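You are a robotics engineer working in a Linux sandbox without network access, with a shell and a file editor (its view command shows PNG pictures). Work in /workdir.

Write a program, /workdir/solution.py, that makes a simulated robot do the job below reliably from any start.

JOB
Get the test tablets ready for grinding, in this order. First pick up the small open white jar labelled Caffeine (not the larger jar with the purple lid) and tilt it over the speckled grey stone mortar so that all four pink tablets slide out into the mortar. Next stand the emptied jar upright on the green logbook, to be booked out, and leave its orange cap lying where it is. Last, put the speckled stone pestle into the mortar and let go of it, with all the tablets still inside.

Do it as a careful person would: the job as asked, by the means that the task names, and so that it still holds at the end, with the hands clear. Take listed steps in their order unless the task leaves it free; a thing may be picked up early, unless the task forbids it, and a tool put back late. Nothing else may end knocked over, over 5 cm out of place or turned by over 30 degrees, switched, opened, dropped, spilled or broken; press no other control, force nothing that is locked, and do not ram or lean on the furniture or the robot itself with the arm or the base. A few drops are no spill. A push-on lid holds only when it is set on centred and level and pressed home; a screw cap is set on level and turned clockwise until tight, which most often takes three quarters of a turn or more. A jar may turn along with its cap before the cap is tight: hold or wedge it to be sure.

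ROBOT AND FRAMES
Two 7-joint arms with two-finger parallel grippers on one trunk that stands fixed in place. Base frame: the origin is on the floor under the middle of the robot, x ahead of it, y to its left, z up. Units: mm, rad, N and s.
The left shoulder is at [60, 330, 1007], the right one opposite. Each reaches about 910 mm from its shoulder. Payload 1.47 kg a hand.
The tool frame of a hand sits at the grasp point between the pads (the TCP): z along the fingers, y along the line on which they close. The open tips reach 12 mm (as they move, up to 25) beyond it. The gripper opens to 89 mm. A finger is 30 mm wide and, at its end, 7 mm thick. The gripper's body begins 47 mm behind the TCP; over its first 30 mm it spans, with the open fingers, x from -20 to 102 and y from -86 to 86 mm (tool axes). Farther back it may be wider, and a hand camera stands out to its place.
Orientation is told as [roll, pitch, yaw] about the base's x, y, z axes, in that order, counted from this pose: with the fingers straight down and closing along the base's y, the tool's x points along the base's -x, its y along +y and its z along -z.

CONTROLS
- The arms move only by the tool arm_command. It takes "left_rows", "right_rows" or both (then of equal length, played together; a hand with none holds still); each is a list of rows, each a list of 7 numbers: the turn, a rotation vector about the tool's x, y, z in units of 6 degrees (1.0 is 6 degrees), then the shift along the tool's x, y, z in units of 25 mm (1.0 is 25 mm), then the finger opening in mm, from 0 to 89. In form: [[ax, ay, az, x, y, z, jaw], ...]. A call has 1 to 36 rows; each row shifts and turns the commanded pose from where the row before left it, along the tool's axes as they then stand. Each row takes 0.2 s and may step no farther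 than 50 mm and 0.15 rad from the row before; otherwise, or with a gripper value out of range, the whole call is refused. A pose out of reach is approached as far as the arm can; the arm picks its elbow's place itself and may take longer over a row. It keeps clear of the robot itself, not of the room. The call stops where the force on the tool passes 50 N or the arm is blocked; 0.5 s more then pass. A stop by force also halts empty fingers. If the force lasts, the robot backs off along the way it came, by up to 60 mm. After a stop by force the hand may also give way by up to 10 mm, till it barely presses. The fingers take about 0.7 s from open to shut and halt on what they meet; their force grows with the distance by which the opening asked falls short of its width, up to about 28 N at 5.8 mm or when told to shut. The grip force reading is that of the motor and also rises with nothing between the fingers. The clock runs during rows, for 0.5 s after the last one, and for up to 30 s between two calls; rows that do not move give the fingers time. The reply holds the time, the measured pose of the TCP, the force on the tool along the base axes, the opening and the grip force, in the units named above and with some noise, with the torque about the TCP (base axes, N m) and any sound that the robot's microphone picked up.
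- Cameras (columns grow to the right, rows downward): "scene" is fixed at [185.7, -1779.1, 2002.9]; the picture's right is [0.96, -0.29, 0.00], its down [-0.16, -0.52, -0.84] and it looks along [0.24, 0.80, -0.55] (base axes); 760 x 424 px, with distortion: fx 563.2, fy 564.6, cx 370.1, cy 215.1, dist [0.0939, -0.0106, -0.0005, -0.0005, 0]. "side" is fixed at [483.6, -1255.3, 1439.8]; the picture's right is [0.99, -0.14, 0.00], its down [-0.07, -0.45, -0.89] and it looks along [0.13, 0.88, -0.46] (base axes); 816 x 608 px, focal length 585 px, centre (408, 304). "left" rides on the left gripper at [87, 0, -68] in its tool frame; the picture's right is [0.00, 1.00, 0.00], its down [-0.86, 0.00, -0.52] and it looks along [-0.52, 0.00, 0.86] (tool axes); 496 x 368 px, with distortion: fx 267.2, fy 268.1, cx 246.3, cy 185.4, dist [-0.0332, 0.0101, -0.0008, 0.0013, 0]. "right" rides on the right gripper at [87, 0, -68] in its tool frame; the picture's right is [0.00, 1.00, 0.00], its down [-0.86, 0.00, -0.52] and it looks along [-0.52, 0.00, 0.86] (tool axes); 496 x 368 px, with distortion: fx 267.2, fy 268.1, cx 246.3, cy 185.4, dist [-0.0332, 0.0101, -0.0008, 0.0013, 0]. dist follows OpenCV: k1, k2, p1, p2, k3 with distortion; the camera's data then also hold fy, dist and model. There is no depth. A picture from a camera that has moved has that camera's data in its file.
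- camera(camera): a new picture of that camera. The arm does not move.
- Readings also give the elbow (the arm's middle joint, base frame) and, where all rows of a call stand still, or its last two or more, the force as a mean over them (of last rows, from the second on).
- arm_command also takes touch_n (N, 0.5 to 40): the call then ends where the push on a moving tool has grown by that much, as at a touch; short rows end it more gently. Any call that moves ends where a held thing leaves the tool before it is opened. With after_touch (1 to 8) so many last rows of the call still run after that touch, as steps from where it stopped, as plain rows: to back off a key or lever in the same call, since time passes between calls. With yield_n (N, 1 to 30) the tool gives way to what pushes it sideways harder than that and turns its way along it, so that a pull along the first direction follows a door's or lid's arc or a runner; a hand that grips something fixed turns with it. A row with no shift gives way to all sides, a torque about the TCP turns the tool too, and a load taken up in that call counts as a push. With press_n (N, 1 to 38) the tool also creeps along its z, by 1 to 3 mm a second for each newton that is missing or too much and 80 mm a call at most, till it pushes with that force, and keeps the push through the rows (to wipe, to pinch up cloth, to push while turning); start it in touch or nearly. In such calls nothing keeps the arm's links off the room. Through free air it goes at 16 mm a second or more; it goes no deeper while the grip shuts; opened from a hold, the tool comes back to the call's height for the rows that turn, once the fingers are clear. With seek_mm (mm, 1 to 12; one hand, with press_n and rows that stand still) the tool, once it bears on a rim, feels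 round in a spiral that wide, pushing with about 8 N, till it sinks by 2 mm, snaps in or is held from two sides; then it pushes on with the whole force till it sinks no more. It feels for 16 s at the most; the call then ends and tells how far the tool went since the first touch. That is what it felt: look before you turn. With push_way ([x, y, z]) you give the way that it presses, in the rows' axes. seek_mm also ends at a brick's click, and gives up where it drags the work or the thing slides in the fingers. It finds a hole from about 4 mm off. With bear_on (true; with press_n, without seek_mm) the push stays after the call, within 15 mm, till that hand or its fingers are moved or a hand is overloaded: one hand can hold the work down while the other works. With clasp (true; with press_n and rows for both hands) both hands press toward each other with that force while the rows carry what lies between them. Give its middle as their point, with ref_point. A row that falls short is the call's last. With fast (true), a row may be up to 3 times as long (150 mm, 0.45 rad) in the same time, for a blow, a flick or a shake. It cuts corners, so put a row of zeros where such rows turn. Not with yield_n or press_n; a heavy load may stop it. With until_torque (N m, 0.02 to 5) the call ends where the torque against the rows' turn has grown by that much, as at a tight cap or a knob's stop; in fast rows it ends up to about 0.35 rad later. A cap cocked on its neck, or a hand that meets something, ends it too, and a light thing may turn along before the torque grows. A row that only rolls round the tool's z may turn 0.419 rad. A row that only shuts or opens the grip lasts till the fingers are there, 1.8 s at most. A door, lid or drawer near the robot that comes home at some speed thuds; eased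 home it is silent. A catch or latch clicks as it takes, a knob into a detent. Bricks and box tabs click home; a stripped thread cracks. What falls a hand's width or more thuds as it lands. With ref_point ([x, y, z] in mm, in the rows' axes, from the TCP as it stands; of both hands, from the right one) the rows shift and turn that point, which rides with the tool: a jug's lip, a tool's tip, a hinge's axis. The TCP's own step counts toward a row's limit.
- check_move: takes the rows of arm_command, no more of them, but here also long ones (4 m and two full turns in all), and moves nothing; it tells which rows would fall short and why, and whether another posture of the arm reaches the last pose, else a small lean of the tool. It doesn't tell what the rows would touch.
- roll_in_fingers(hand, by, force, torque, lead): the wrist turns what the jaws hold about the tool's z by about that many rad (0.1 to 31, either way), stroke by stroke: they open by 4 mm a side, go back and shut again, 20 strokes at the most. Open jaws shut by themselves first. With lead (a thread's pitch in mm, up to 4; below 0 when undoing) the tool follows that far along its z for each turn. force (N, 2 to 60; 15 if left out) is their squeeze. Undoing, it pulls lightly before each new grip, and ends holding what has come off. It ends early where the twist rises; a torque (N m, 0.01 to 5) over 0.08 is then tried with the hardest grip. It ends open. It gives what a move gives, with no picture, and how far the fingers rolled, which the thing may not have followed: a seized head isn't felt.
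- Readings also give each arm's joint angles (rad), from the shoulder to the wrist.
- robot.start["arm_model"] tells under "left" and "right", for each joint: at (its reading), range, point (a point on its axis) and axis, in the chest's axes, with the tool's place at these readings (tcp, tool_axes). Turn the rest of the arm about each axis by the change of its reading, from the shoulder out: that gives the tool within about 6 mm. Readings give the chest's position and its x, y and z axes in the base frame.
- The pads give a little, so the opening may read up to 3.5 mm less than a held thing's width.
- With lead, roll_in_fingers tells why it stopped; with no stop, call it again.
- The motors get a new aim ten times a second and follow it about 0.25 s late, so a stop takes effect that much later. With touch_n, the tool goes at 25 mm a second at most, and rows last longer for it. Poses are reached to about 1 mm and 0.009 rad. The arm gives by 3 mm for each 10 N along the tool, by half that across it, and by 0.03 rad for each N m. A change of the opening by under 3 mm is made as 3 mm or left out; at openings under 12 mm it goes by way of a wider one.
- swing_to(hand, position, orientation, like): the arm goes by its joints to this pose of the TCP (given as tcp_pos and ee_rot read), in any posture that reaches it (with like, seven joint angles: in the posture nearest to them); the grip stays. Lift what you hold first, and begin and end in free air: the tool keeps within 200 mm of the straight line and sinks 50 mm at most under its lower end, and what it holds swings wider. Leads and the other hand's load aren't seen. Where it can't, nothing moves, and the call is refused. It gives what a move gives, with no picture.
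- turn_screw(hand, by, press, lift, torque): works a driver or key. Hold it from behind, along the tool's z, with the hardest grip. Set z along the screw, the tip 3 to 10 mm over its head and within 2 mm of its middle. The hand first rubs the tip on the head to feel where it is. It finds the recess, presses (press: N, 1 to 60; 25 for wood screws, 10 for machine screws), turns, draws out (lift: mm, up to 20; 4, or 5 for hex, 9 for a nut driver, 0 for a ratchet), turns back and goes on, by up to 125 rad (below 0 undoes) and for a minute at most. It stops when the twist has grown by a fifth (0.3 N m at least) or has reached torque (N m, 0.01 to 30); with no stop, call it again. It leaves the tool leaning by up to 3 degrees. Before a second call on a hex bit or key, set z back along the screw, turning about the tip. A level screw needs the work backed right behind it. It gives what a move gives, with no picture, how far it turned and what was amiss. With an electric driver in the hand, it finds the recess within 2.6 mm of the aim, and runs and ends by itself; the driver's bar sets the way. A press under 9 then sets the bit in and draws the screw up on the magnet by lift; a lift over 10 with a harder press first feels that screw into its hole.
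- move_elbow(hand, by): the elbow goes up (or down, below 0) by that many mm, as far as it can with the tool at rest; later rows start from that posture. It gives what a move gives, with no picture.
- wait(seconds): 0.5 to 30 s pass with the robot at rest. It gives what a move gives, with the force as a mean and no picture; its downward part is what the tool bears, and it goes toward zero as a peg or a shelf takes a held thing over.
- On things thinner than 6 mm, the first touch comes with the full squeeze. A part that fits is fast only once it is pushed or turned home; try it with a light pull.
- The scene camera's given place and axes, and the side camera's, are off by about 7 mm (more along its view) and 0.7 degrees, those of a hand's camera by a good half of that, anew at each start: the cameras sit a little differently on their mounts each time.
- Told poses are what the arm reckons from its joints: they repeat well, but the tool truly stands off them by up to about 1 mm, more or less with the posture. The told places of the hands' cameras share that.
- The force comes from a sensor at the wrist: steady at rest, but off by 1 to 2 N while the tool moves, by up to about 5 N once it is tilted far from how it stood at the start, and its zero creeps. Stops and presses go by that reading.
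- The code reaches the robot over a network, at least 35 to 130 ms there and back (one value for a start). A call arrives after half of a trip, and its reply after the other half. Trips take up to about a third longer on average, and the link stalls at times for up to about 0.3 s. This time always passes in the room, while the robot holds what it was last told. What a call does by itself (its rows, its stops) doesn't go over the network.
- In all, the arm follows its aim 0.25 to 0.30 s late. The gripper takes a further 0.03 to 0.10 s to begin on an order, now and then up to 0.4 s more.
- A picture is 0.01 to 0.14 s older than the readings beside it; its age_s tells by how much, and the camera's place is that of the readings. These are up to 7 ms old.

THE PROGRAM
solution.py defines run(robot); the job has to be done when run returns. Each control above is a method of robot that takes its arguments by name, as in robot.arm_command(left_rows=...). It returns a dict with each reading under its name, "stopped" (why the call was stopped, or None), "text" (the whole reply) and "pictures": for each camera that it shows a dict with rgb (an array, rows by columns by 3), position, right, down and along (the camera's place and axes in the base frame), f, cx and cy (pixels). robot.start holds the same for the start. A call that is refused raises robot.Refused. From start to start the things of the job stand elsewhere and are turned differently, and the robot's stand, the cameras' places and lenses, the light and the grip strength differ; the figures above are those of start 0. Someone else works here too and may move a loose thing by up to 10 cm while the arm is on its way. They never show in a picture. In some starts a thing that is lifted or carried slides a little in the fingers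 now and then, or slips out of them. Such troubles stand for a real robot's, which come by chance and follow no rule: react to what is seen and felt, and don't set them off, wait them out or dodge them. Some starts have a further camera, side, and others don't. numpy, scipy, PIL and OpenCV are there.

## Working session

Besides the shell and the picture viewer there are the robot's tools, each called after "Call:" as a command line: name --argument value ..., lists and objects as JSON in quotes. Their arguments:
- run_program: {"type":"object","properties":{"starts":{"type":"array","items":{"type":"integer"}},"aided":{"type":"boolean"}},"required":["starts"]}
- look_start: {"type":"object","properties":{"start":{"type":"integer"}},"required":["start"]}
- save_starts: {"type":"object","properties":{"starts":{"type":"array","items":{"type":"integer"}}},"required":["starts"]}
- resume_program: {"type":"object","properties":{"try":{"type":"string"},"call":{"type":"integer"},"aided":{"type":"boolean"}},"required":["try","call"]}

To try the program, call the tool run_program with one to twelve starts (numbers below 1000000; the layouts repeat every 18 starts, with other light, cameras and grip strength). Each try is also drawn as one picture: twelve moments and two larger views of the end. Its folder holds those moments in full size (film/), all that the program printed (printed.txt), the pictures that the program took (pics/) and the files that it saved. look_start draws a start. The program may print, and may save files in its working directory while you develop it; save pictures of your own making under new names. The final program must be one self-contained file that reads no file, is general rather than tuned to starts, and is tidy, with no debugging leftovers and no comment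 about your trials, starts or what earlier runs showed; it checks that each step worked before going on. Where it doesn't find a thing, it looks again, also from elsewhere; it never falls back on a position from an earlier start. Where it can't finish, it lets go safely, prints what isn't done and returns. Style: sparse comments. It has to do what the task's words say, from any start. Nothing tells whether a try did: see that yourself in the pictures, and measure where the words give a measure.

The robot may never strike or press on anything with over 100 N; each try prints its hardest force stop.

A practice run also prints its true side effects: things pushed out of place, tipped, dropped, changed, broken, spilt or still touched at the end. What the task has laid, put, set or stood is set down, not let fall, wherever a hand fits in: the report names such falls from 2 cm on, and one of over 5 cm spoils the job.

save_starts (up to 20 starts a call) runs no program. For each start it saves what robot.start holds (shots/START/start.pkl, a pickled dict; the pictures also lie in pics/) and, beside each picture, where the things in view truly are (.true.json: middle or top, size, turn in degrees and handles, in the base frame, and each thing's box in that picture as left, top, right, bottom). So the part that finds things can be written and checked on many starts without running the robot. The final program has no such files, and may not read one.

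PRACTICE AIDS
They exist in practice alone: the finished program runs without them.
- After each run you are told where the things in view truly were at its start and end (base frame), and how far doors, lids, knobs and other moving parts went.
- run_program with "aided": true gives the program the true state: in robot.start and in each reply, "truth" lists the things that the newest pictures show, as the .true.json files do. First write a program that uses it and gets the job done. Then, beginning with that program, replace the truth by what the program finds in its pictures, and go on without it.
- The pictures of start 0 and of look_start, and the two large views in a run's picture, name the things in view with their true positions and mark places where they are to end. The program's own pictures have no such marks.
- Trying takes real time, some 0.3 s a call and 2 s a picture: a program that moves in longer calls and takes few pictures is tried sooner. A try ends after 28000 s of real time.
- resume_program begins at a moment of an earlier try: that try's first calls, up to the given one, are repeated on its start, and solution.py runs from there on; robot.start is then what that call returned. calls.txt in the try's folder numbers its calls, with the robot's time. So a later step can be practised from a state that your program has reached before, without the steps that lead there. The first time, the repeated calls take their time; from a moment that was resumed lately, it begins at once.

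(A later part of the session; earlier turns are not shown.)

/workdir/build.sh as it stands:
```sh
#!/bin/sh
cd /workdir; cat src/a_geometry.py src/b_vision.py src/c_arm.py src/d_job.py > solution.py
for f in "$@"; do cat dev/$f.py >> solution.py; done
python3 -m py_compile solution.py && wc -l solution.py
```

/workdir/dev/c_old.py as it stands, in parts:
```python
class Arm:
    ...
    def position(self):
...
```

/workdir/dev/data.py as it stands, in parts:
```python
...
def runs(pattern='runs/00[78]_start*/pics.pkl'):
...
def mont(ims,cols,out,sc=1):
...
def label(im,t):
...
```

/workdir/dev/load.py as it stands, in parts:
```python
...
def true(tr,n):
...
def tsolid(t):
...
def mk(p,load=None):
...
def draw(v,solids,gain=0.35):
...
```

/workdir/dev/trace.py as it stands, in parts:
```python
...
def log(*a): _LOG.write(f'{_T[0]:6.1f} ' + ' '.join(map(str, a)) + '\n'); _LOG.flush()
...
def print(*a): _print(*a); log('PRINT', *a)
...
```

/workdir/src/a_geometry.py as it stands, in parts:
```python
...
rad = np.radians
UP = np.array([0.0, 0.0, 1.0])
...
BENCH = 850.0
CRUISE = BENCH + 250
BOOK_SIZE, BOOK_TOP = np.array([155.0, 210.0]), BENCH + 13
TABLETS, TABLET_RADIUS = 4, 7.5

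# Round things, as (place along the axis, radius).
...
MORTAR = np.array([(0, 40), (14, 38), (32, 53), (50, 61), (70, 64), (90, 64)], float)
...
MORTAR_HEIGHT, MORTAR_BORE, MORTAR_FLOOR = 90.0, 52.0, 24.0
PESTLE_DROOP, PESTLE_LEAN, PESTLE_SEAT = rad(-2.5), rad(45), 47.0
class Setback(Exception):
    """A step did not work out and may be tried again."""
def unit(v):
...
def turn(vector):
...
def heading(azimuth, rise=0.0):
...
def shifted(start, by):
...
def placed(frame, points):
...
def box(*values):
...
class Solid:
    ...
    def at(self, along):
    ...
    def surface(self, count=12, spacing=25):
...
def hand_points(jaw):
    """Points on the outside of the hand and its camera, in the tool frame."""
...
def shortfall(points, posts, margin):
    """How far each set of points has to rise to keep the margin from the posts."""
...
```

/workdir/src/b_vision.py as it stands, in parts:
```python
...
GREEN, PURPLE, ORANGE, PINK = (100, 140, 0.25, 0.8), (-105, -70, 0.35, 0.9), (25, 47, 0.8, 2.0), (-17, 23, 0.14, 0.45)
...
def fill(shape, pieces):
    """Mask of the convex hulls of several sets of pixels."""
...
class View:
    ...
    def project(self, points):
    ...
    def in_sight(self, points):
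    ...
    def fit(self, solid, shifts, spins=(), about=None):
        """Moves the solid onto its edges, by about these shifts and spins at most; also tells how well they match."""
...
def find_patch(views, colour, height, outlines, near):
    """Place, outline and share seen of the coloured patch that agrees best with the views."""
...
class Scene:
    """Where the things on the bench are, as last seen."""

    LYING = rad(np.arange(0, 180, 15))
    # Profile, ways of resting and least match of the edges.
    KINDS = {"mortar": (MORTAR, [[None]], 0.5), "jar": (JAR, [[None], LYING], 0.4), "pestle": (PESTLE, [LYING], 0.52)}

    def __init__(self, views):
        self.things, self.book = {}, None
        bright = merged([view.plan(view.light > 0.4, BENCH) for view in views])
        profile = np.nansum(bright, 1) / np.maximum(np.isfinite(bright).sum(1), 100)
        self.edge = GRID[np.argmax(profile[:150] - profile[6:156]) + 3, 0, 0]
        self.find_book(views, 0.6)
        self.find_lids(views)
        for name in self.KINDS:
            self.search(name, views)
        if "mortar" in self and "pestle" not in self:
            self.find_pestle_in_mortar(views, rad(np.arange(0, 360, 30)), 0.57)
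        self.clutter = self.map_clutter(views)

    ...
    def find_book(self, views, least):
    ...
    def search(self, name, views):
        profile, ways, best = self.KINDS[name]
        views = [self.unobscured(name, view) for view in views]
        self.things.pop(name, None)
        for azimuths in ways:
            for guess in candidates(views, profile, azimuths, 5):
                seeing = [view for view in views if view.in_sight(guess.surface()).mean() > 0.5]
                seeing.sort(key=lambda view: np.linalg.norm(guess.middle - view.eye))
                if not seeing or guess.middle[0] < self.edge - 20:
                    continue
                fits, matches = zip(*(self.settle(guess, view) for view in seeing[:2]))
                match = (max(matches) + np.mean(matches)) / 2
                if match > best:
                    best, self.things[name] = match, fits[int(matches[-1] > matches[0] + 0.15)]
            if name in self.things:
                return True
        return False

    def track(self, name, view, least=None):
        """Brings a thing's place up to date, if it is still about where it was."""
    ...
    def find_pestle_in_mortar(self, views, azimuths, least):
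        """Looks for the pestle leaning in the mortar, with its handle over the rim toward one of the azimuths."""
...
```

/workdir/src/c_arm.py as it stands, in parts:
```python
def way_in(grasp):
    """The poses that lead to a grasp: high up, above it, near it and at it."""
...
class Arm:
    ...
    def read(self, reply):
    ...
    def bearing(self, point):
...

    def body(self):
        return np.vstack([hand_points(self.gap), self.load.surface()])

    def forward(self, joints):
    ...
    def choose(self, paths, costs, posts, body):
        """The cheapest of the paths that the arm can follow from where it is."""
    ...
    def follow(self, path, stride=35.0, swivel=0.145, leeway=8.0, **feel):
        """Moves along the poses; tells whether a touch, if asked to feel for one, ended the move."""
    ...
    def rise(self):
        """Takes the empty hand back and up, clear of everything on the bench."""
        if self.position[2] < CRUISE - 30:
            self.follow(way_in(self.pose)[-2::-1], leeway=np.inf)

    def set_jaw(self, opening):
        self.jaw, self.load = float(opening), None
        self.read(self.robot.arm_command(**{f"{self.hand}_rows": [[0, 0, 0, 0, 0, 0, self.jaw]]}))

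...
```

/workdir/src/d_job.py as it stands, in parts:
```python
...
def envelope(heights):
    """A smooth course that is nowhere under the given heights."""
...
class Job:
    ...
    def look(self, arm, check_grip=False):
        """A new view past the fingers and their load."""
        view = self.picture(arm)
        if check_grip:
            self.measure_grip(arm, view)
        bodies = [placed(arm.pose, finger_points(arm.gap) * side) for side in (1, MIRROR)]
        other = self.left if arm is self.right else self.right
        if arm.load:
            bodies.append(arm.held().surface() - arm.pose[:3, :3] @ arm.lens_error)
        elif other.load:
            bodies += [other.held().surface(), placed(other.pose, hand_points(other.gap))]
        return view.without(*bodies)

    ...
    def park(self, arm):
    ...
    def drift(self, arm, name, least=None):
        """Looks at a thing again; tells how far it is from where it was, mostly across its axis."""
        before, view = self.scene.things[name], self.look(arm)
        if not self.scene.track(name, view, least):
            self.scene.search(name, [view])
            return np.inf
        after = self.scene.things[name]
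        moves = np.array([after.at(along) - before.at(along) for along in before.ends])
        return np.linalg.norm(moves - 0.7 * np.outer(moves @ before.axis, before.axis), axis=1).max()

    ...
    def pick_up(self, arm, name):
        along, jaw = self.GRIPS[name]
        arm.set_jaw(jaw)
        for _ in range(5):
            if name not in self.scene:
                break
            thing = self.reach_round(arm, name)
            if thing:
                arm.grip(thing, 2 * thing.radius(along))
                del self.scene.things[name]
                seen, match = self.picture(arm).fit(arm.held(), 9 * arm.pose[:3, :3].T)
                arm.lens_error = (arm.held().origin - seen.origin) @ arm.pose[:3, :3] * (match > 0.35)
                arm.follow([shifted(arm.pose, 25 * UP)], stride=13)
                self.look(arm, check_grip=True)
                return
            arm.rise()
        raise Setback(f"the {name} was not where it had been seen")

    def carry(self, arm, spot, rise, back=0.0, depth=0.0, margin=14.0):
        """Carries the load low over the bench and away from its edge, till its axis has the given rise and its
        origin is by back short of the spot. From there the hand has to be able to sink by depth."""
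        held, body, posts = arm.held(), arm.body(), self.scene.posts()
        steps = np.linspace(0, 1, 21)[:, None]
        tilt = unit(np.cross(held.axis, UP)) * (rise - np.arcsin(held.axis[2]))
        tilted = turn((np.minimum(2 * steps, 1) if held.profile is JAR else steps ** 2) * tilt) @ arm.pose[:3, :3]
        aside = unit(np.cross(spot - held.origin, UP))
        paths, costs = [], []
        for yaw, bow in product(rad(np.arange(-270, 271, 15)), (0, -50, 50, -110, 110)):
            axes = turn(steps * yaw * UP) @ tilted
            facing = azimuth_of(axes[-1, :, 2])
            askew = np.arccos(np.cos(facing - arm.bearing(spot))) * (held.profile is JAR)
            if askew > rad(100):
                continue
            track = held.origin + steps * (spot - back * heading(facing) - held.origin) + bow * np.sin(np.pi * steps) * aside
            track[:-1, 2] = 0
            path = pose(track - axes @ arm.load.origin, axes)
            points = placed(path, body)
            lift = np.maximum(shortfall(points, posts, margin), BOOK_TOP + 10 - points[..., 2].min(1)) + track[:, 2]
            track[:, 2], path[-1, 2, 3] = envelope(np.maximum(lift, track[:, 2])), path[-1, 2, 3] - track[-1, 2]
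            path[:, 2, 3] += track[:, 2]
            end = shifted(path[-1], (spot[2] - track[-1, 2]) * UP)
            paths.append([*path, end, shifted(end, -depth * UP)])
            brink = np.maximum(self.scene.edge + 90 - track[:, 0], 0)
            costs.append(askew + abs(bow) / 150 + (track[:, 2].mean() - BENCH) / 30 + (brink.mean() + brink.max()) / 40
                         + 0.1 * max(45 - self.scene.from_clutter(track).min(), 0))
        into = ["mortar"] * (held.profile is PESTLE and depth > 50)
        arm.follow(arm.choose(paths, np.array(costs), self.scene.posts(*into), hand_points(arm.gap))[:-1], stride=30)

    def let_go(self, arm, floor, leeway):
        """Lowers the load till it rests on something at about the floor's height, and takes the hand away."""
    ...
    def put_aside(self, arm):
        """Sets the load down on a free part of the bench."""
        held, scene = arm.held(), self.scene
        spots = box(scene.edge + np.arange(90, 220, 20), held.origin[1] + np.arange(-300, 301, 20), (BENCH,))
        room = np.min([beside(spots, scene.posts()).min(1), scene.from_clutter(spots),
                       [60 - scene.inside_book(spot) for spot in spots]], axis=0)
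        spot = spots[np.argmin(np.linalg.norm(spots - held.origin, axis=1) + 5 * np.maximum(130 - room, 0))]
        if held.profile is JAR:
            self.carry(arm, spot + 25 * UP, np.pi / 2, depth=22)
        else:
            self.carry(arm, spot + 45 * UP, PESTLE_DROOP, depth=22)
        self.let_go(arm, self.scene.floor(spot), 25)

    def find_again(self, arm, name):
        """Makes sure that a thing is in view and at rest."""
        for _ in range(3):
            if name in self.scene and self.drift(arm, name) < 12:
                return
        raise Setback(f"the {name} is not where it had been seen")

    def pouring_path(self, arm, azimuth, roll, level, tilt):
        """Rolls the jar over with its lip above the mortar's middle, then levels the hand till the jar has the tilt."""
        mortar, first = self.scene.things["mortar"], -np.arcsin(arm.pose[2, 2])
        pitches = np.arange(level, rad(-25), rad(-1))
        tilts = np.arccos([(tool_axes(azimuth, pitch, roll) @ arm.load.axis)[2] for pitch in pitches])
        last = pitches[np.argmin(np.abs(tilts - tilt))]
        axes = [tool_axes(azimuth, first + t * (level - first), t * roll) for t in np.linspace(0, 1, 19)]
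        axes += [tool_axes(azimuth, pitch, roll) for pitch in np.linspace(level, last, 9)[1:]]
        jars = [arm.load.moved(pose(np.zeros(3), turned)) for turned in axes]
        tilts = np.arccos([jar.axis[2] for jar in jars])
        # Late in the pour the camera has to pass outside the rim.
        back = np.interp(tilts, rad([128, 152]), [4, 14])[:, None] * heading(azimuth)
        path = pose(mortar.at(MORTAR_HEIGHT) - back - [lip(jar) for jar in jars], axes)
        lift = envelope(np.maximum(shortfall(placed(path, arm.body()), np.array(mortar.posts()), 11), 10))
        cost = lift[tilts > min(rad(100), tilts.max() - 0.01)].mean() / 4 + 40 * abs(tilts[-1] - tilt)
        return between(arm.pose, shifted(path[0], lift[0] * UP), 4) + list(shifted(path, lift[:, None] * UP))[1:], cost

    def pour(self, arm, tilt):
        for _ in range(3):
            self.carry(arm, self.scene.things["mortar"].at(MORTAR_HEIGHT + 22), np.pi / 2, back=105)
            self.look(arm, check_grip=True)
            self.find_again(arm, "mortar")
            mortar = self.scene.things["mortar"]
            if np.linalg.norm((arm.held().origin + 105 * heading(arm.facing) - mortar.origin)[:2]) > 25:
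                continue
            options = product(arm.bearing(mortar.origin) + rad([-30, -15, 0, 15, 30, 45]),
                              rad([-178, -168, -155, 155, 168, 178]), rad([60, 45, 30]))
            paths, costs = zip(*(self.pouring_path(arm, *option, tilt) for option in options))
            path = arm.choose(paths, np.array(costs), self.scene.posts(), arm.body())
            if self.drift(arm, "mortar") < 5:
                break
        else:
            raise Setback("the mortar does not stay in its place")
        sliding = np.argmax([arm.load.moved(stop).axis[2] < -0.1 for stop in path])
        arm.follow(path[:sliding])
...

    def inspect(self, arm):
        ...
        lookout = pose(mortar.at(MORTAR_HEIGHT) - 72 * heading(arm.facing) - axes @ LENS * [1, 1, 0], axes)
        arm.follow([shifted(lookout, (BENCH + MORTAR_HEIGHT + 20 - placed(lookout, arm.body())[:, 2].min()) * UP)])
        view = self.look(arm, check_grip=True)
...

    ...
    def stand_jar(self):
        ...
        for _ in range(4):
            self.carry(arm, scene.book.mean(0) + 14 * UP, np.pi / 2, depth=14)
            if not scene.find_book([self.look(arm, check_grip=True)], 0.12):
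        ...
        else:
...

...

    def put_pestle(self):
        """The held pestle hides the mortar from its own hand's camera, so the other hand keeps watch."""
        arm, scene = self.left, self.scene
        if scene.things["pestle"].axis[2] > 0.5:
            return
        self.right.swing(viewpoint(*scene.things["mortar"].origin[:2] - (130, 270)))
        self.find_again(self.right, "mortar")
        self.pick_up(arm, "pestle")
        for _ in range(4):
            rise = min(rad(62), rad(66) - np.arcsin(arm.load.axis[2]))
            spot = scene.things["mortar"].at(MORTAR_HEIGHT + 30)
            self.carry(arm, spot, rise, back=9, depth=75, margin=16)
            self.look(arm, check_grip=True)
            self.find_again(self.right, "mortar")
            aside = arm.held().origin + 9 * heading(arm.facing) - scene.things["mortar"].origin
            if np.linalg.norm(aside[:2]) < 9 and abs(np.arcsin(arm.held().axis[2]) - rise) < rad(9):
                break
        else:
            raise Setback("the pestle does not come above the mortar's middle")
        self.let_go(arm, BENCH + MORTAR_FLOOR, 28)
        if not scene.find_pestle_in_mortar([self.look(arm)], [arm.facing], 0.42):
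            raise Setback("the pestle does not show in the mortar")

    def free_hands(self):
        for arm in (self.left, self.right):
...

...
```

View /workdir/runs/013_start11/film.png

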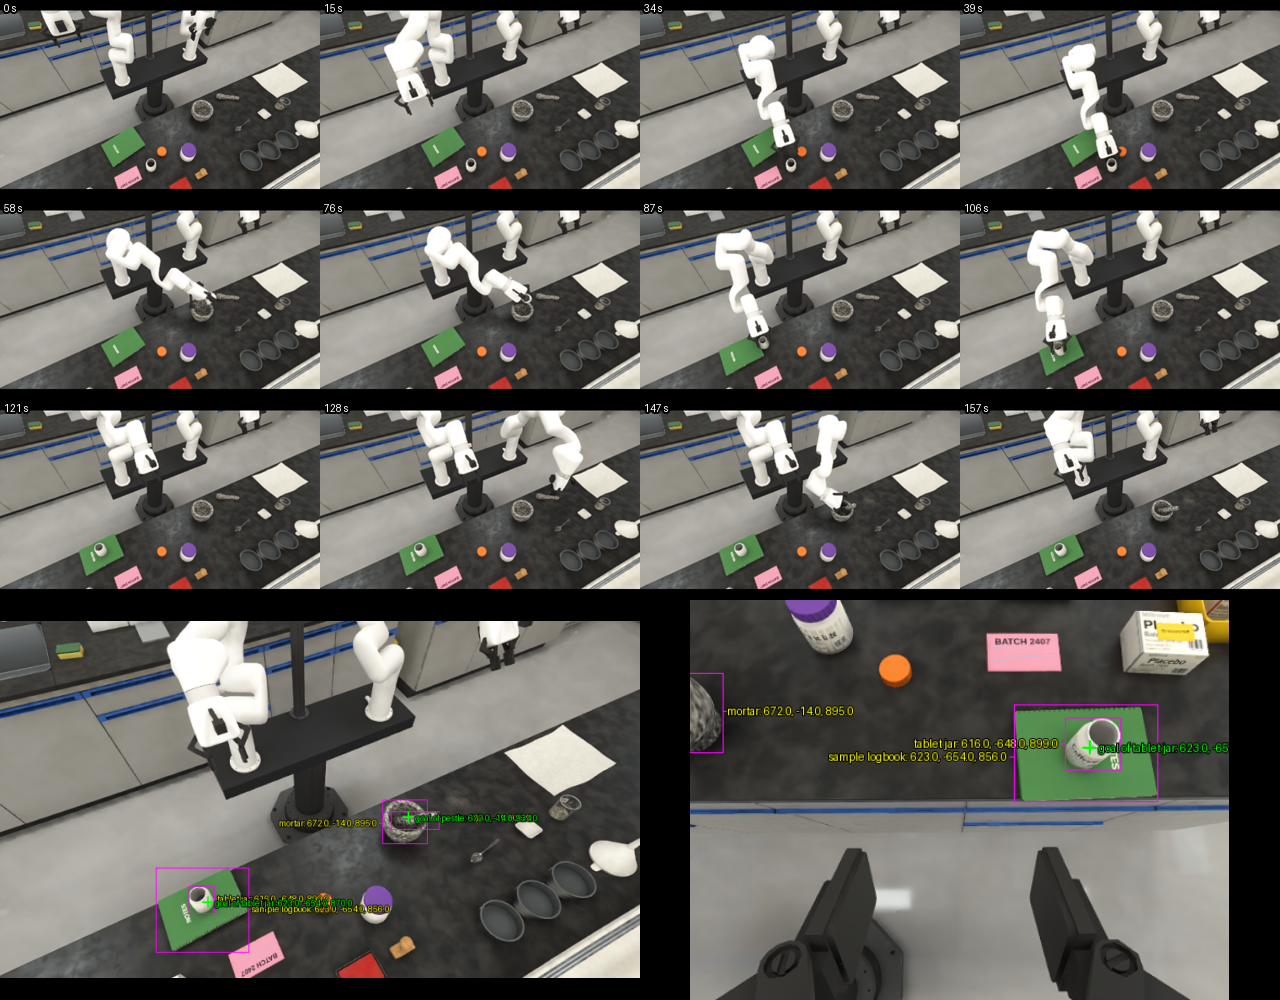

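```bash
cd /workdir && cat > dev/lg.sh <<'E'
#!/bin/sh
grep -v "rate\|reaches" runs/$1/log.txt | sed 's/\] \[[-0-9. ]*\] gap/] gap/; s/arm_command/cmd/; s/\[0\. 0\. 1\.\]//; s/\[[0-9.]*s\]$//; s/stopped in row/stop/; s/the force on the tool changed by as much.*/touch/; s/  */ /g' | cut -c1-150
E
chmod +x dev/lg.sh; dev/lg.sh 013_start12 | grep -B9 -A2 "PRINT Setback"; echo; dev/lg.sh 013_start12 | grep "drift right mortar"; echo;  dev/lg.sh 013_start4 | grep -B7 -A1 "PRINT Setback"; grep -n "put_pestle/find_again" runs/013_start{4,12}/log.txt
```

```text
 120.1 drift left pestle 0.30 -> 2.47 S([723. 358. 867.] [ 1. -0.06 -0.04])TRUE [718.0, 360.0, 869.0] 0 
 121.6 #59 cmd left 1 [724. 355. 881.] gap 28.1 F [0.0, 1.1, 0.9] 
 121.6 #60 pic 20 left put_pestle/pick_up
 121.6 fit 0.59
 122.9 #61 cmd left 2 [724. 355. 904.] gap 28.1 F [-0.1, -0.3, -3.0] 
 122.9 #62 pic 21 left put_pestle/pick_up
 122.9 fit 0.66
 122.9 measure_grip left . -> None along 60 pitch -6 rise 2 mid [721. 357. 889.] err [-1. -3. 2.] TRUE [718.0, 357.0, 893.0] 2 
 126.4 #64 cmd left 24 [776. 270. 913.] gap 0.0 F [0.0, -0.5, 0.2] stop 6 (left hand): the held thing left the tool; the commanded pose i
 126.4 PRINT Setback: the load slipped out of the fingers.
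 128.5 #65 cmd left 8 [ 760. 267. 1081.] gap 0.0 F [0.1, -0.3, 0.0] left hand out of reach, approached as far as the arm can: row 7 (row 7: the arm is
 130.1 #66 cmd left 1 [ 760. 268. 1080.] gap 88.8 F [-0.1, -0.2, 0.1] 
--
 181.0 measure_grip left . -> None along 61 pitch -12 rise 54 mid [ 646. 116. 1014.] err [-2. -1. 5.] TRUE [643.0, 118.0, 1012.0] 67 
 181.0 #97 pic 34 right put_pestle/find_again/drift
 181.0 fit 0.00
 181.0 fit 0.16
 181.0 fit 0.16
 181.0 fit 0.16
 181.0 fit 0.16
 181.0 fit 0.16
 181.0 drift right mortar -> inf NoneTRUE [632.0, 107.0, 895.0] 0 
 181.0 PRINT Setback: the mortar is not where it had been seen.
 190.1 #99 cmd left 24 [688. 156. 947.] gap 27.1 F [-1.3, -1.2, -0.2] stop 24 (left hand): the arm was blocked (hand on something outside); stops so f
 191.2 #100 cmd left 16 [688. 156. 947.] gap 27.1 F [-1.3, -0.8, -1.3] stop 2 (left hand): touch

 52.0 drift right mortar -> 4.74 S([634. 107. 895.] )TRUE [632.0, 107.0, 895.0] 0 
 52.0 drift right mortar -> 0.75 S([633. 107. 895.] )TRUE [632.0, 107.0, 895.0] 0 
 108.7 drift right mortar -> 5.41 S([629. 104. 895.] )TRUE [632.0, 107.0, 895.0] 0 
 158.7 drift right mortar -> 6.71 S([630. 105. 895.] )TRUE [632.0, 107.0, 895.0] 0 
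 181.0 drift right mortar -> inf NoneTRUE [632.0, 107.0, 895.0] 0 

 103.2 #48 pic 16 right put_pestle/find_again/drift
 103.2 fit 0.49
 103.2 fit 0.48
 103.2 fit 0.15
 103.2 fit 0.15
 103.2 fit 0.15
 103.2 drift right mortar -> inf NoneTRUE [675.0, 187.0, 895.0] 0 
 103.2 PRINT Setback: the mortar is not where it had been seen.
 104.9 #49 cmd left 1 [ 433. 450. 1181.] gap 88.8 F [-0.6, 0.4, -0.5] 
runs/013_start4/log.txt:81: 103.2 #48 pic 16 right put_pestle/find_again/drift
runs/013_start4/log.txt:105: 131.0 #63 pic 22 right put_pestle/find_again/drift
runs/013_start4/log.txt:139: 154.7 #80 pic 29 right put_pestle/find_again/drift
runs/013_start12/log.txt:82: 108.7 #49 pic 16 right put_pestle/find_again/drift
runs/013_start12/log.txt:130: 158.7 #80 pic 27 right put_pestle/find_again/drift
runs/013_start12/log.txt:165: 181.0 #97 pic 34 right put_pestle/find_again/drift
```

```bash
cd /workdir && dev/lg.sh 013_start12 | tail -32; cat > dev/s1.py <<'E'
exec(open('dev/load.py').read())
R=runs('runs/013_start*/pics.pkl')
g=lambda im:(255*(im/255.)**0.6).astype(np.uint8)
ims=[label(g(R[s][i][4]['rgb']),(s,i)) for s,i in ((4,16),(4,22),(4,29),(12,34),(12,33),(17,13),(0,23),(15,23))]
mont(ims,4,'v/a.png',0.9)
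E
python3 dev/s1.py
```

```text
 181.0 #97 pic 34 right put_pestle/find_again/drift
 181.0 fit 0.00
 181.0 fit 0.16
 181.0 fit 0.16
 181.0 fit 0.16
 181.0 fit 0.16
 181.0 fit 0.16
 181.0 drift right mortar -> inf NoneTRUE [632.0, 107.0, 895.0] 0 
 181.0 PRINT Setback: the mortar is not where it had been seen.
 190.1 #99 cmd left 24 [688. 156. 947.] gap 27.1 F [-1.3, -1.2, -0.2] stop 24 (left hand): the arm was blocked (hand on something outside); stops so f
 191.2 #100 cmd left 16 [688. 156. 947.] gap 27.1 F [-1.3, -0.8, -1.3] stop 2 (left hand): touch
 192.2 #101 cmd left 1 [688. 157. 949.] gap 43.6 F [0.2, -0.4, 2.9] stops so far: 1
 193.1 #102 cmd left 8 [688. 153. 966.] gap 43.6 F [-0.9, 0.0, 0.4] left hand out of reach, approached as far as the arm can: row 1 (row 1: the arm is
 193.1 let_go left 850.00 inf -> S([683. 152. 931.] [0.47 0.88 0. ]) 
 193.9 #103 cmd left 8 [687. 153. 968.] gap 43.6 F [-0.5, -0.5, 0.0] left hand out of reach, approached as far as the arm can: row 1 (row 1: the arm i
 195.1 #104 cmd left 1 [687. 153. 969.] gap 88.8 F [-1.0, -0.4, 0.4] stops so far: 1
 195.9 #105 cmd right 1 [ 489. -168. 1181.] gap 88.8 F [1.1, -0.4, -0.6] stops so far: 1
 197.4 #106 swing_to right 0 [ 563. -300. 1181.] gap 88.8 F [1.0, -0.5, -0.7] stops so far: 1
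 197.4 #107 pic 35 right survey
 200.4 #108 swing_to left 0 [ 562. 400. 1181.] gap 88.8 F [-0.5, 0.1, 0.5] stops so far: 1
 200.4 #109 pic 36 left survey
 202.5 #110 swing_to left 0 [ 563. 170. 1181.] gap 88.8 F [-0.3, -0.3, 0.5] stops so far: 1
 202.5 #111 pic 37 left survey
 204.9 #112 swing_to left 0 [ 433. 450. 1181.] gap 88.8 F [-0.4, 0.1, 0.4] stops so far: 1
 206.7 #113 swing_to right 0 [ 563. -560. 1180.] gap 88.8 F [1.1, -0.2, -0.8] stops so far: 1
 206.7 #114 pic 38 right survey
 209.7 #115 swing_to right 0 [ 563. -40. 1181.] gap 88.8 F [1.2, -0.5, -0.8] stops so far: 1
 209.7 #116 pic 39 right survey
 209.7 find_book . 0.60 -> False None 
 209.7 survey (pestle mortar) -> None big jar [850. -4. 892.] cap [ 772. -124. 858.] mortar [636. 94. 895.] jar [ 737. -384. 886.] pestle [670. 114. 9
 221.7 #117 swing_to right 0 [ 433. -450. 1181.] gap 88.8 F [1.5, -0.2, -0.7] stops so far: 1
 221.7 PRINT Done.
```

View /workdir/v/a.png

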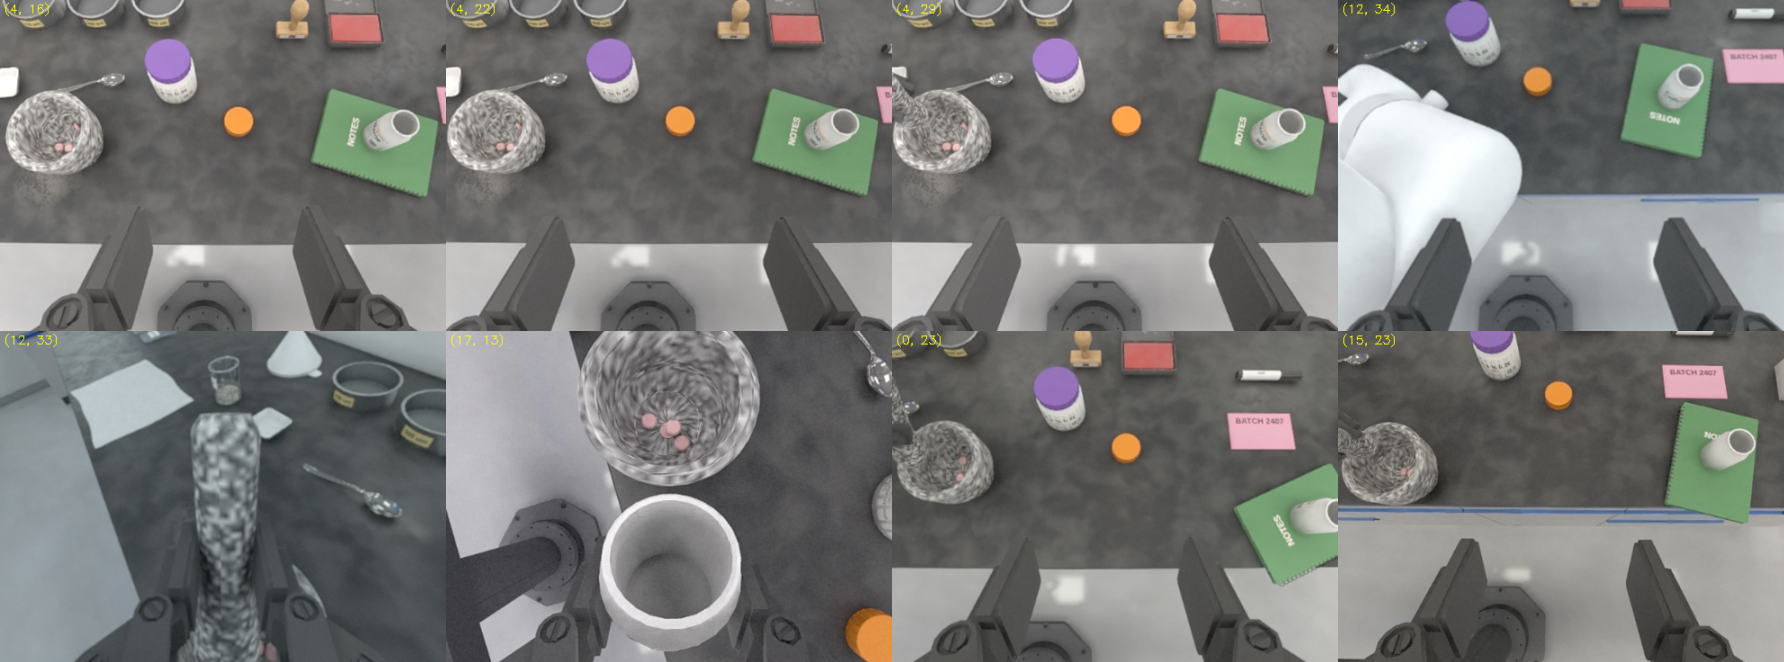

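```bash
cd /workdir && grep -h "out of reach" runs/013_start12/log.txt | cut -c130-330 | head -3; cat > dev/s4.py <<'E'
exec(open('dev/load.py').read())
corners = box((-0.5, 0.5), (-0.5, 0.5), (0,)) * [*BOOK_SIZE, 0]
outlines = [corners @ turn(azimuth * UP) for azimuth in rad(np.arange(0, 180, 6))]
ims=[]
for s,P in runs('runs/01[23]_start*/pics.pkl').items():
    S=[p for p in P if p[0]=='survey']
    for k in range(0,len(S),5):
        V=[mk(p) for p in S[k:k+5]]
        pl,o,sh=find_patch(V,GREEN,BOOK_TOP,outlines,None)
        t=[true(p[5],'sample logbook') for p in S[k:k+5]]; t=[x for x in t if x][0]
        st=[]
        for v in V:
            pts=o*0.8+[*t['centre'][:2],863]
            if v.in_sight(pts).all():
                m=fill(v.shape,[v.project(pts)]); st.append((np.percentile(v.hue[m],[25,50,75]).round().tolist(),np.percentile(v.chroma[m],[25,50,75]).astype(float).round(2).tolist()))
        print(s,k,pl,t['centre'][:2],round(float(sh),2),st[:1])
E
python3 dev/s4.py
```

```text
of reach, approached as far as the arm can: row 7 (row 7: the arm is stretched; short by 24.0 mm
f reach, approached as far as the arm can: row 1 (row 1: the arm is stretched; short by 5.0 mm  stops so far: 1
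of reach, approached as far as the arm can: row 1 (row 1: the arm is stretched; short by 22.0 mm stops so far: 1
0 0 [ 630. -668.] [627.0, -675.0] 0.84 [([121.0, 122.0, 122.0], [0.39, 0.4, 0.4])]
1 0 [ 618. -500.] [616.0, -503.0] 0.8 [([120.0, 120.0, 121.0], [0.4, 0.4, 0.4])]
4 0 [ 690. -364.] [681.0, -364.0] 0.9 [([120.0, 121.0, 121.0], [0.39, 0.4, 0.4])]
4 5 [ 690. -364.] [681.0, -364.0] 0.58 [([119.0, 120.0, 121.0], [0.33, 0.39, 0.4])]
11 0 [ 632. -522.] [636.0, -528.0] 0.82 [([118.0, 119.0, 119.0], [0.39, 0.39, 0.4])]
12 0 [ 732. -380.] [734.0, -382.0] 0.84 [([122.0, 123.0, 123.0], [0.39, 0.39, 0.4])]
12 5 [ 732. -380.] [734.0, -382.0] 0.5 [([121.0, 122.0, 123.0], [0.22, 0.39, 0.39])]
12 10 [ 732. -380.] [734.0, -382.0] 0.5 [([121.0, 122.0, 123.0], [0.21, 0.39, 0.39])]
15 0 [ 588. -582.] [587.0, -581.0] 0.84 [([122.0, 122.0, 123.0], [0.39, 0.4, 0.4])]
17 0 [ 696. -374.] [701.0, -378.0] 0.83 [([123.0, 123.0, 124.0], [0.39, 0.4, 0.4])]
```

```bash
cd /workdir && python3 - <<'E'
def sub(s,a,b):
    assert s.count(a)==1,(s.count(a),a)
    return s.replace(a,b)
p='src/a_geometry.py'; s=open(p).read()
s=sub(s,"CRUISE = BENCH + 250\n","CRUISE = BENCH + 250\n# Room left under a load, should it slide down in the fingers.\nSAG = 24.0\n")
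open(p,'w').write(s)

p='src/b_vision.py'; s=open(p).read()
s=sub(s,"(MORTAR, [[None]], 0.5)","(MORTAR, [[None]], 0.4)")
s=sub(s,"self.find_book(views, 0.6)","self.find_book(views, 0.3)")
s=sub(s,'''        self.things.pop(name, None)
        for azimuths in ways:''','''        for azimuths in ways:
            found = False''')
s=sub(s,"best, self.things[name] = match, fits[int(matches[-1] > matches[0] + 0.15)]","found, best, self.things[name] = True, match, fits[int(matches[-1] > matches[0] + 0.15)]")
s=sub(s,'''            if name in self.things:
                return True
        return False

    def track''','''            if found:
                return True
        return False

    def track''')
open(p,'w').write(s)

p='src/c_arm.py'; s=open(p).read()
s=sub(s,'''    def body(self):
        return np.vstack([hand_points(self.gap), self.load.surface()])
''','''    def body(self, poses, sag=0.0):
        """Points on the hand and its load at these poses, with the load hanging lower by sag."""
        load = placed(poses, self.load.surface()) - np.multiply.outer(sag, UP)[..., None, :]
        return np.concatenate([placed(poses, hand_points(self.gap)), load], axis=-2)
''')
s=sub(s,'''            self.follow(way_in(self.pose)[-2::-1], leeway=np.inf)
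''','''            self.follow(way_in(self.pose)[-2::-1], leeway=np.inf)
        for _ in range(5):
            if self.position[2] < CRUISE - 30:
                self.follow([shifted(self.pose, 60 * UP - 40 * heading(self.bearing(self.position)))], leeway=np.inf)
''')
open(p,'w').write(s)

p='src/d_job.py'; s=open(p).read()
s=sub(s,'''        other = self.left if arm is self.right else self.right
''','')
s=sub(s,'''        elif other.load:
            bodies += [other.held().surface(), placed(other.pose, hand_points(other.gap))]
''','')
s=sub(s,'''        if not self.scene.track(name, view, least):
            self.scene.search(name, [view])
            return np.inf
''','''        if not self.scene.track(name, view, least):
            if least or self.scene.search(name, [view]):
                return np.inf
            raise Setback(f"the {name} is not where it had been seen")
''')
s=sub(s,'''        arm.set_jaw(jaw)
        for _ in range(5):
            if name not in self.scene:
                break
''','''        self.park(self.left if arm is self.right else self.right)
        arm.set_jaw(jaw)
        for _ in range(5):
''')
s=sub(s,'raise Setback(f"the {name} was not where it had been seen")','raise Setback(f"the {name} does not stay in its place")')
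s=sub(s,'''            if name in self.scene and self.drift(arm, name) < 12:
                return
        raise Setback(f"the {name} is not where it had been seen")''','''            if self.drift(arm, name) < 12:
                return
        raise Setback(f"the {name} does not stay in its place")''')
s=sub(s,'''    def carry(self, arm, spot, rise, back=0.0, depth=0.0, margin=14.0):
        """Carries the load low over the bench and away from its edge, till its axis has the given rise and its
        origin is by back short of the spot. From there the hand has to be able to sink by depth."""
        held, body, posts = arm.held(), arm.body(), self.scene.posts()
''','''    def carry(self, arm, spot, rise, back=0.0, skews=(0,), depth=0.0):
        """Carries the load low over the bench and away from its edge, till its axis has the given rise and the spot
        lies by back ahead of its origin, at one of the skews. From there the hand has to be able to sink by depth."""
        held, posts = arm.held(), self.scene.posts()
''')
s=sub(s,"for yaw, bow in product(rad(np.arange(-270, 271, 15)), (0, -50, 50, -110, 110)):","for yaw, bow, skew in product(rad(np.arange(-270, 271, 15)), (0, -50, 50, -110, 110), skews):")
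s=sub(s,"steps * (spot - back * heading(facing) - held.origin)","steps * (spot - back * heading(facing + skew) - held.origin)")
s=sub(s,"points = placed(path, body)\n            lift = np.maximum(shortfall(points, posts, margin), BOOK_TOP + 10 -","points = arm.body(path, SAG)\n            lift = np.maximum(shortfall(points, posts, 12), BOOK_TOP + 6 -")
s=sub(s,"self.carry(arm, spot + 25 * UP, np.pi / 2, depth=22)","self.carry(arm, spot + 35 * UP, np.pi / 2, depth=32)")
s=sub(s,"self.carry(arm, spot + 45 * UP, PESTLE_DROOP, depth=22)","self.carry(arm, spot + 55 * UP, PESTLE_DROOP, depth=32)")
s=sub(s,'''        lift = envelope(np.maximum(shortfall(placed(path, arm.body()), np.array(mortar.posts()), 11), 10))
''','''        points = arm.body(path, np.interp(tilts, rad([80, 112]), [SAG, 0]))
        lift = envelope(np.maximum(shortfall(points, np.array(mortar.posts()), 11), 10))
''')
s=sub(s,"at(MORTAR_HEIGHT + 22), np.pi / 2, back=105)","at(MORTAR_HEIGHT + 32), np.pi / 2, back=105)")
s=sub(s,"path = arm.choose(paths, np.array(costs), self.scene.posts(), arm.body())","path = arm.choose(paths, np.array(costs), self.scene.posts(), arm.body(np.eye(4)))")
s=sub(s,"(BENCH + MORTAR_HEIGHT + 20 - placed(lookout, arm.body())[:, 2].min())","(BENCH + MORTAR_HEIGHT + 6 - arm.body(lookout, SAG)[:, 2].min())")
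s=sub(s,"self.carry(arm, scene.book.mean(0) + 14 * UP, np.pi / 2, depth=14)","self.carry(arm, scene.book.mean(0) + 30 * UP, np.pi / 2, depth=30)")
a=s.index("    def put_pestle"); b=s.index("    def free_hands")
s=s[:a]+'''    def put_pestle(self):
        arm, scene = self.left, self.scene
        if scene.things["pestle"].axis[2] > 0.5:
            return
        self.pick_up(arm, "pestle")
        rise = min(rad(62), rad(66) - np.arcsin(arm.load.axis[2]))
        # From straight above, the pestle would hide the mortar.
        self.carry(arm, scene.things["mortar"].at(MORTAR_HEIGHT + 40), rise, back=160, skews=rad([-38, 38]))
        self.look(arm, check_grip=True)
        self.find_again(arm, "mortar")
        spot = scene.things["mortar"].at(MORTAR_HEIGHT + 50)
        for _ in range(4):
            self.carry(arm, spot, rise, back=9, depth=95)
            self.look(arm, check_grip=True)
            aside = arm.held().origin + 9 * heading(arm.facing) - spot
            if np.linalg.norm(aside[:2]) < 9 and abs(np.arcsin(arm.held().axis[2]) - rise) < rad(9):
                break
        else:
            raise Setback("the pestle does not come above the mortar's middle")
        self.let_go(arm, BENCH + MORTAR_FLOOR, 28)
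        if not scene.find_pestle_in_mortar([self.look(arm)], [arm.facing], 0.42):
            raise Setback("the pestle does not show in the mortar")

'''+s[b:]
open(p,'w').write(s)
E
./build.sh trace
```

```text
1086 solution.py
```

Call:
run_program --starts '[12]' --aided true

```text
start 12: the program ran to its end; ended at 172 s after 85 calls; force stops 0; side effects: tablet jar was let fall 3 cm into its place; picture: runs/014_start12/film.png
truly, at the start (base frame, mm): tablet jar middle [851.0, -112.0, 886.0], turned -101.0 degrees; mortar middle [632.0, 107.0, 895.0], turned 173.0 degrees; sample logbook middle [734.0, -382.0, 856.0], turned 76.0 degrees; pestle middle [718.0, 360.0, 869.0], turned 175.0 degrees
truly, at the end (base frame, mm): tablet jar middle [762.0, -365.0, 899.0], turned -105.0 degrees; mortar middle [632.0, 107.0, 895.0], turned 173.0 degrees; tablet middle [617.0, 125.0, 877.0], turned -108.0 degrees; tablet middle [648.0, 132.0, 881.0], turned -125.0 degrees; tablet middle [656.0, 107.0, 877.0], turned 84.0 degrees; sample logbook middle [734.0, -382.0, 856.0], turned 76.0 degrees; pestle middle [632.0, 77.0, 940.0], turned 86.0 degrees
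Setback: the load slipped out of the fingers.
Done.
```

```bash
cd /workdir && python3 dev/sum.py 014; dev/lg.sh 014_start12 | grep -B5 -A3 "PRINT Setback"; dev/lg.sh 014_start12 | tail -28; grep -h "held thing left" runs/01[34]_start12/log.txt | cut -c1-300
```

```text
014_start12 171.7 ins (0 4) j:0.65/3 j35:0.67/2 j30:0.61/1 m:0.56/5 p:0.81/0 p35:0.79/1 p30:0.65/2 
      36/24 37/26 36/27 72/39 | 60/-8 64/-12 63/-14
 91.6 fit 0.13
 91.6 fit 0.52
 91.6 measure_grip right . -> None along 72 pitch 39 rise 77 mid [ 746. -369. 897.] err [-1. 0. 0.] TRUE [741.0, -372.0, 899.0] 1 
 91.6 find_book (.) 0.12 -> True [ 732. -386. 863.] 
 99.0 #45 cmd right 23 [ 740. -374. 966.] gap 0.0 F [0.4, -0.7, -2.1] stop 6 (right hand): the held thing left the tool; the commanded pose 
 99.0 PRINT Setback: the load slipped out of the fingers.
 101.7 #46 cmd right 7 [ 676. -417. 1136.] gap 0.0 F [1.7, -0.8, -2.1] 
 102.5 #47 cmd left 1 [ 433. 450. 1181.] gap 88.8 F [-0.1, -0.2, 0.5] 
 104.7 #48 cmd right 1 [ 676. -417. 1136.] gap 88.8 F [1.6, -0.8, -2.1] 
 144.8 #72 cmd left 2 [724. 356. 905.] gap 28.3 F [-0.4, -0.4, -2.9] 
 144.8 #73 pic 24 left put_pestle/pick_up
 144.8 fit 0.66
 144.8 measure_grip left . -> None along 60 pitch -8 rise -1 mid [720. 358. 890.] err [-2. -3. 3.] TRUE [718.0, 358.0, 894.0] 1 
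 153.0 #75 cmd left 22 [ 690. 233. 1039.] gap 26.4 F [-0.5, -0.1, -3.3] 
 153.0 carry left [635.5 102.5 980. ] 1.00 -> None 
 153.0 #76 pic 25 left put_pestle
 153.0 fit 0.51
 153.0 fit 0.53
 153.0 measure_grip left . -> None along 64 pitch -12 rise 54 mid [ 693. 228. 1025.] err [-2. -3. 3.] TRUE [693.0, 228.0, 1022.0] 60 
 153.0 #77 pic 26 left put_pestle/find_again/drift
 153.0 fit 0.56
 153.0 drift left mortar -> 5.41 S([631. 99. 895.] )TRUE [632.0, 107.0, 895.0] 0 
 160.7 #79 cmd left 24 [ 627. 85. 1049.] gap 26.4 F [-0.4, -0.3, -3.5] 
 160.7 carry left [631. 99.5 990. ] 1.00 -> None 
 160.7 #80 pic 27 left put_pestle
 160.7 fit 0.53
 160.7 fit 0.52
 160.7 measure_grip left . -> None along 63 pitch -14 rise 55 mid [ 629. 80. 1037.] err [-2. -3. 3.] TRUE [628.0, 78.0, 1033.0] 63 
 165.8 #81 cmd left 23 [628. 86. 964.] gap 26.4 F [-0.6, 0.3, -2.8] stop 19 (left hand): touch
 166.8 #82 cmd left 1 [628. 86. 964.] gap 43.2 F [-0.7, -0.1, -0.4] 
 168.8 #83 cmd left 7 [ 623. 170. 1118.] gap 43.2 F [-0.2, -0.3, -0.6] 
 168.8 let_go left 874.00 28 -> S([630. 81. 951.] [-0.03 -0.57 0.82]) 
 168.8 #84 pic 28 left put_pestle
 168.8 fit 0.60
 168.8 fit 0.78
 171.7 #85 swing_to left 0 [ 433. 450. 1181.] gap 43.2 F [0.0, 0.1, 0.1] 
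 171.7 PRINT Done.
 126.4 #64 arm_command left 24 [776. 270. 913.] [ 0.1  0.8  0.1  1.1 -0.1  1.  -0.3] gap 0.0 F [0.0, -0.5, 0.2] stopped in row 6 (left hand): the held thing left the tool; the commanded pose i
  99.0 #45 arm_command right 23 [ 740. -374.  966.] [-0.7  0.5  0.7  1.8  1.2  0.5 -1.8] gap 0.0 F [0.4, -0.7, -2.1] stopped in row 6 (right hand): the held thing left the tool; the commanded pose 
```

```bash
cd /workdir && cat > dev/s1.py <<'E'
exec(open('dev/load.py').read())
R=runs('runs/014_start*/pics.pkl'); P=R[12]
g=lambda im:(255*(im/255.)**0.6).astype(np.uint8)
ims=[]
for i in (11,26):
    p=P[i]; v=mk(p); m=tsolid(true(p[5],'mortar'))
    f,ma=v.fit(m,[*12*np.eye(3)[:2],5*unit(m.middle-v.eye)]); print(f.middle,m.middle,ma)
    ims.append(draw(v,[m,f]))
ims+=[cv2.resize(g(P[i][4]['rgb']),None,fx=2,fy=2) for i in (14,28)]
mont(ims,2,'v/a.png',0.75)
E
python3 dev/s1.py
```

```text
[633.55 104.78 897.4 ] [632. 107. 895.] 0.580003
[631.82  98.86 893.94] [632. 107. 895.] 0.5192939
```

View /workdir/v/a.png

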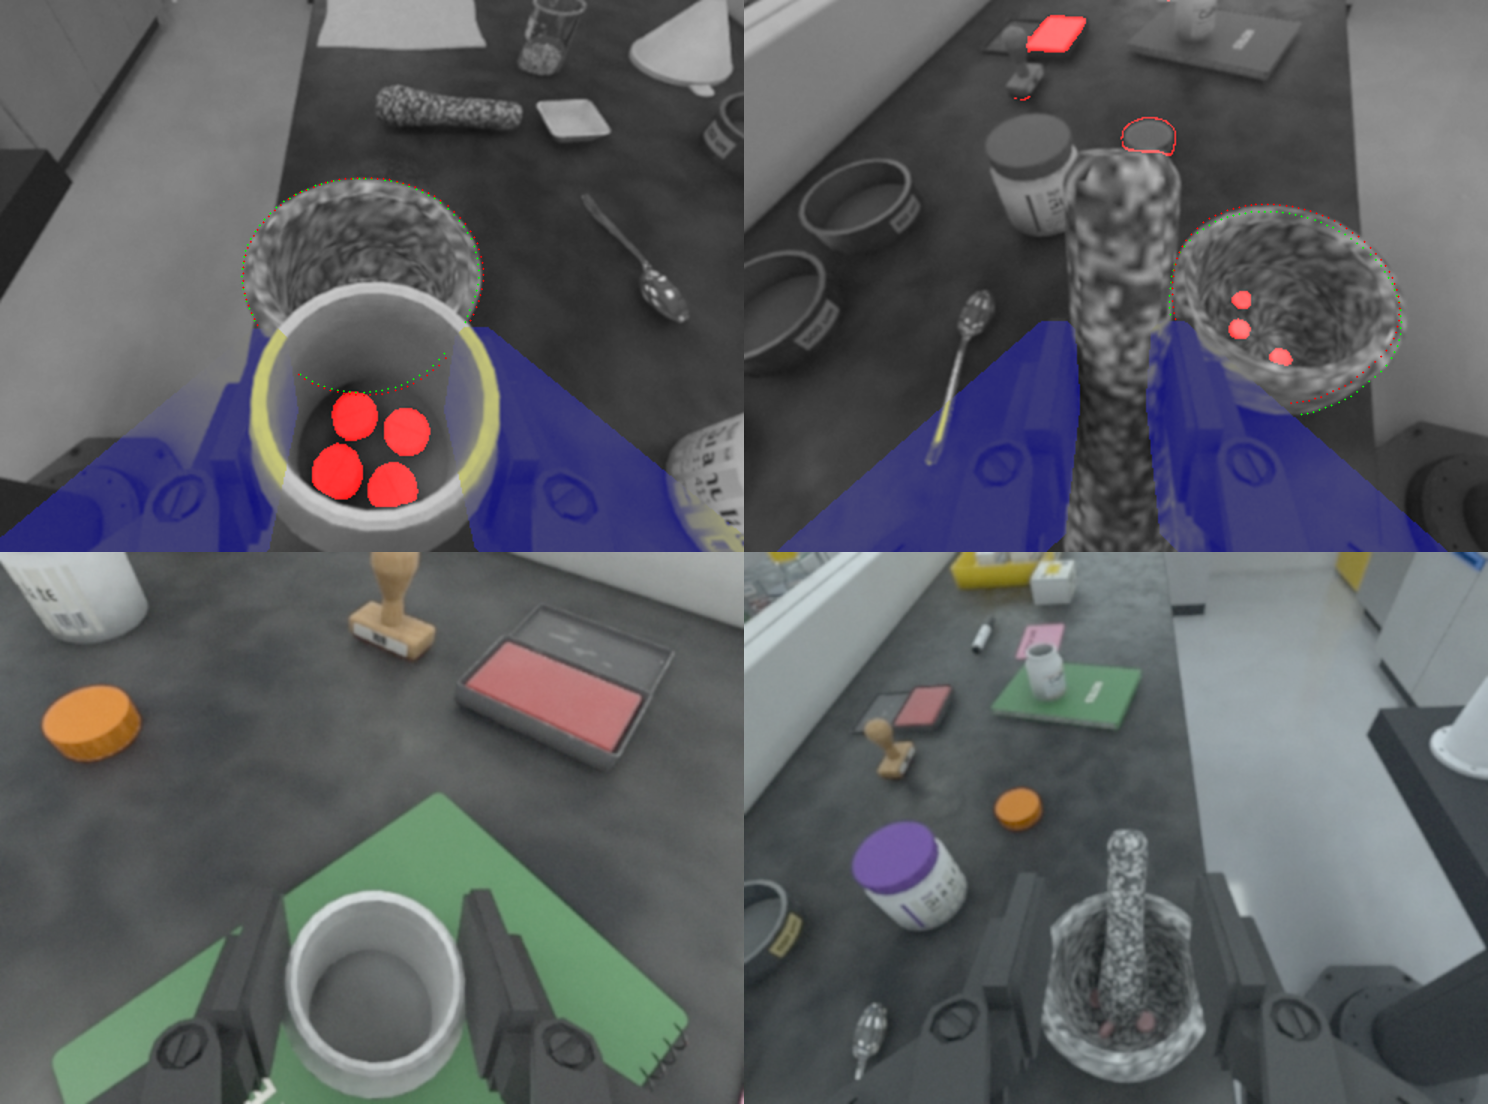

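```bash
cd /workdir && grep -B4 -A2 "pic 14" runs/014_start12/log.txt | cut -c1-260; grep "#4[0-5] " runs/013_start11/log.txt | cut -c1-200
```

```text
  83.6    rate 100 finite 37 min 1.1
  83.6 reaches . -> True  [0.0s]
  91.6 #42 arm_command right 24 [ 738. -374.  932.] [-0.8  0.6  0.7  1.8  1.3  0.5 -2.1] gap 51.6 F [1.4, -1.2, -0.2] 
  91.6 carry right [ 732. -380.  893.] 1.57 -> None  [1.5s]
  91.6 #43 pic 14 right stand_jar
  91.6    fit 0.13
  91.6    fit 0.52
  79.7 #40 pic 13 right pour_tablets/inspect
  86.8 #42 arm_command right 24 [ 642. -524.  911.] [-0.7  0.5  0.2  2.3 -0.6 -0.7  0.2] gap 51.6 F [-2.7, 1.3, 0.5] 
  86.8 #43 pic 14 right stand_jar
  96.8 #45 arm_command right 22 [ 595. -622.  933.] [-0.8  0.3  0.1  2.3 -0.6 -0.6  0.2] gap 51.2 F [-2.9, 0.0, 1.7] 
```

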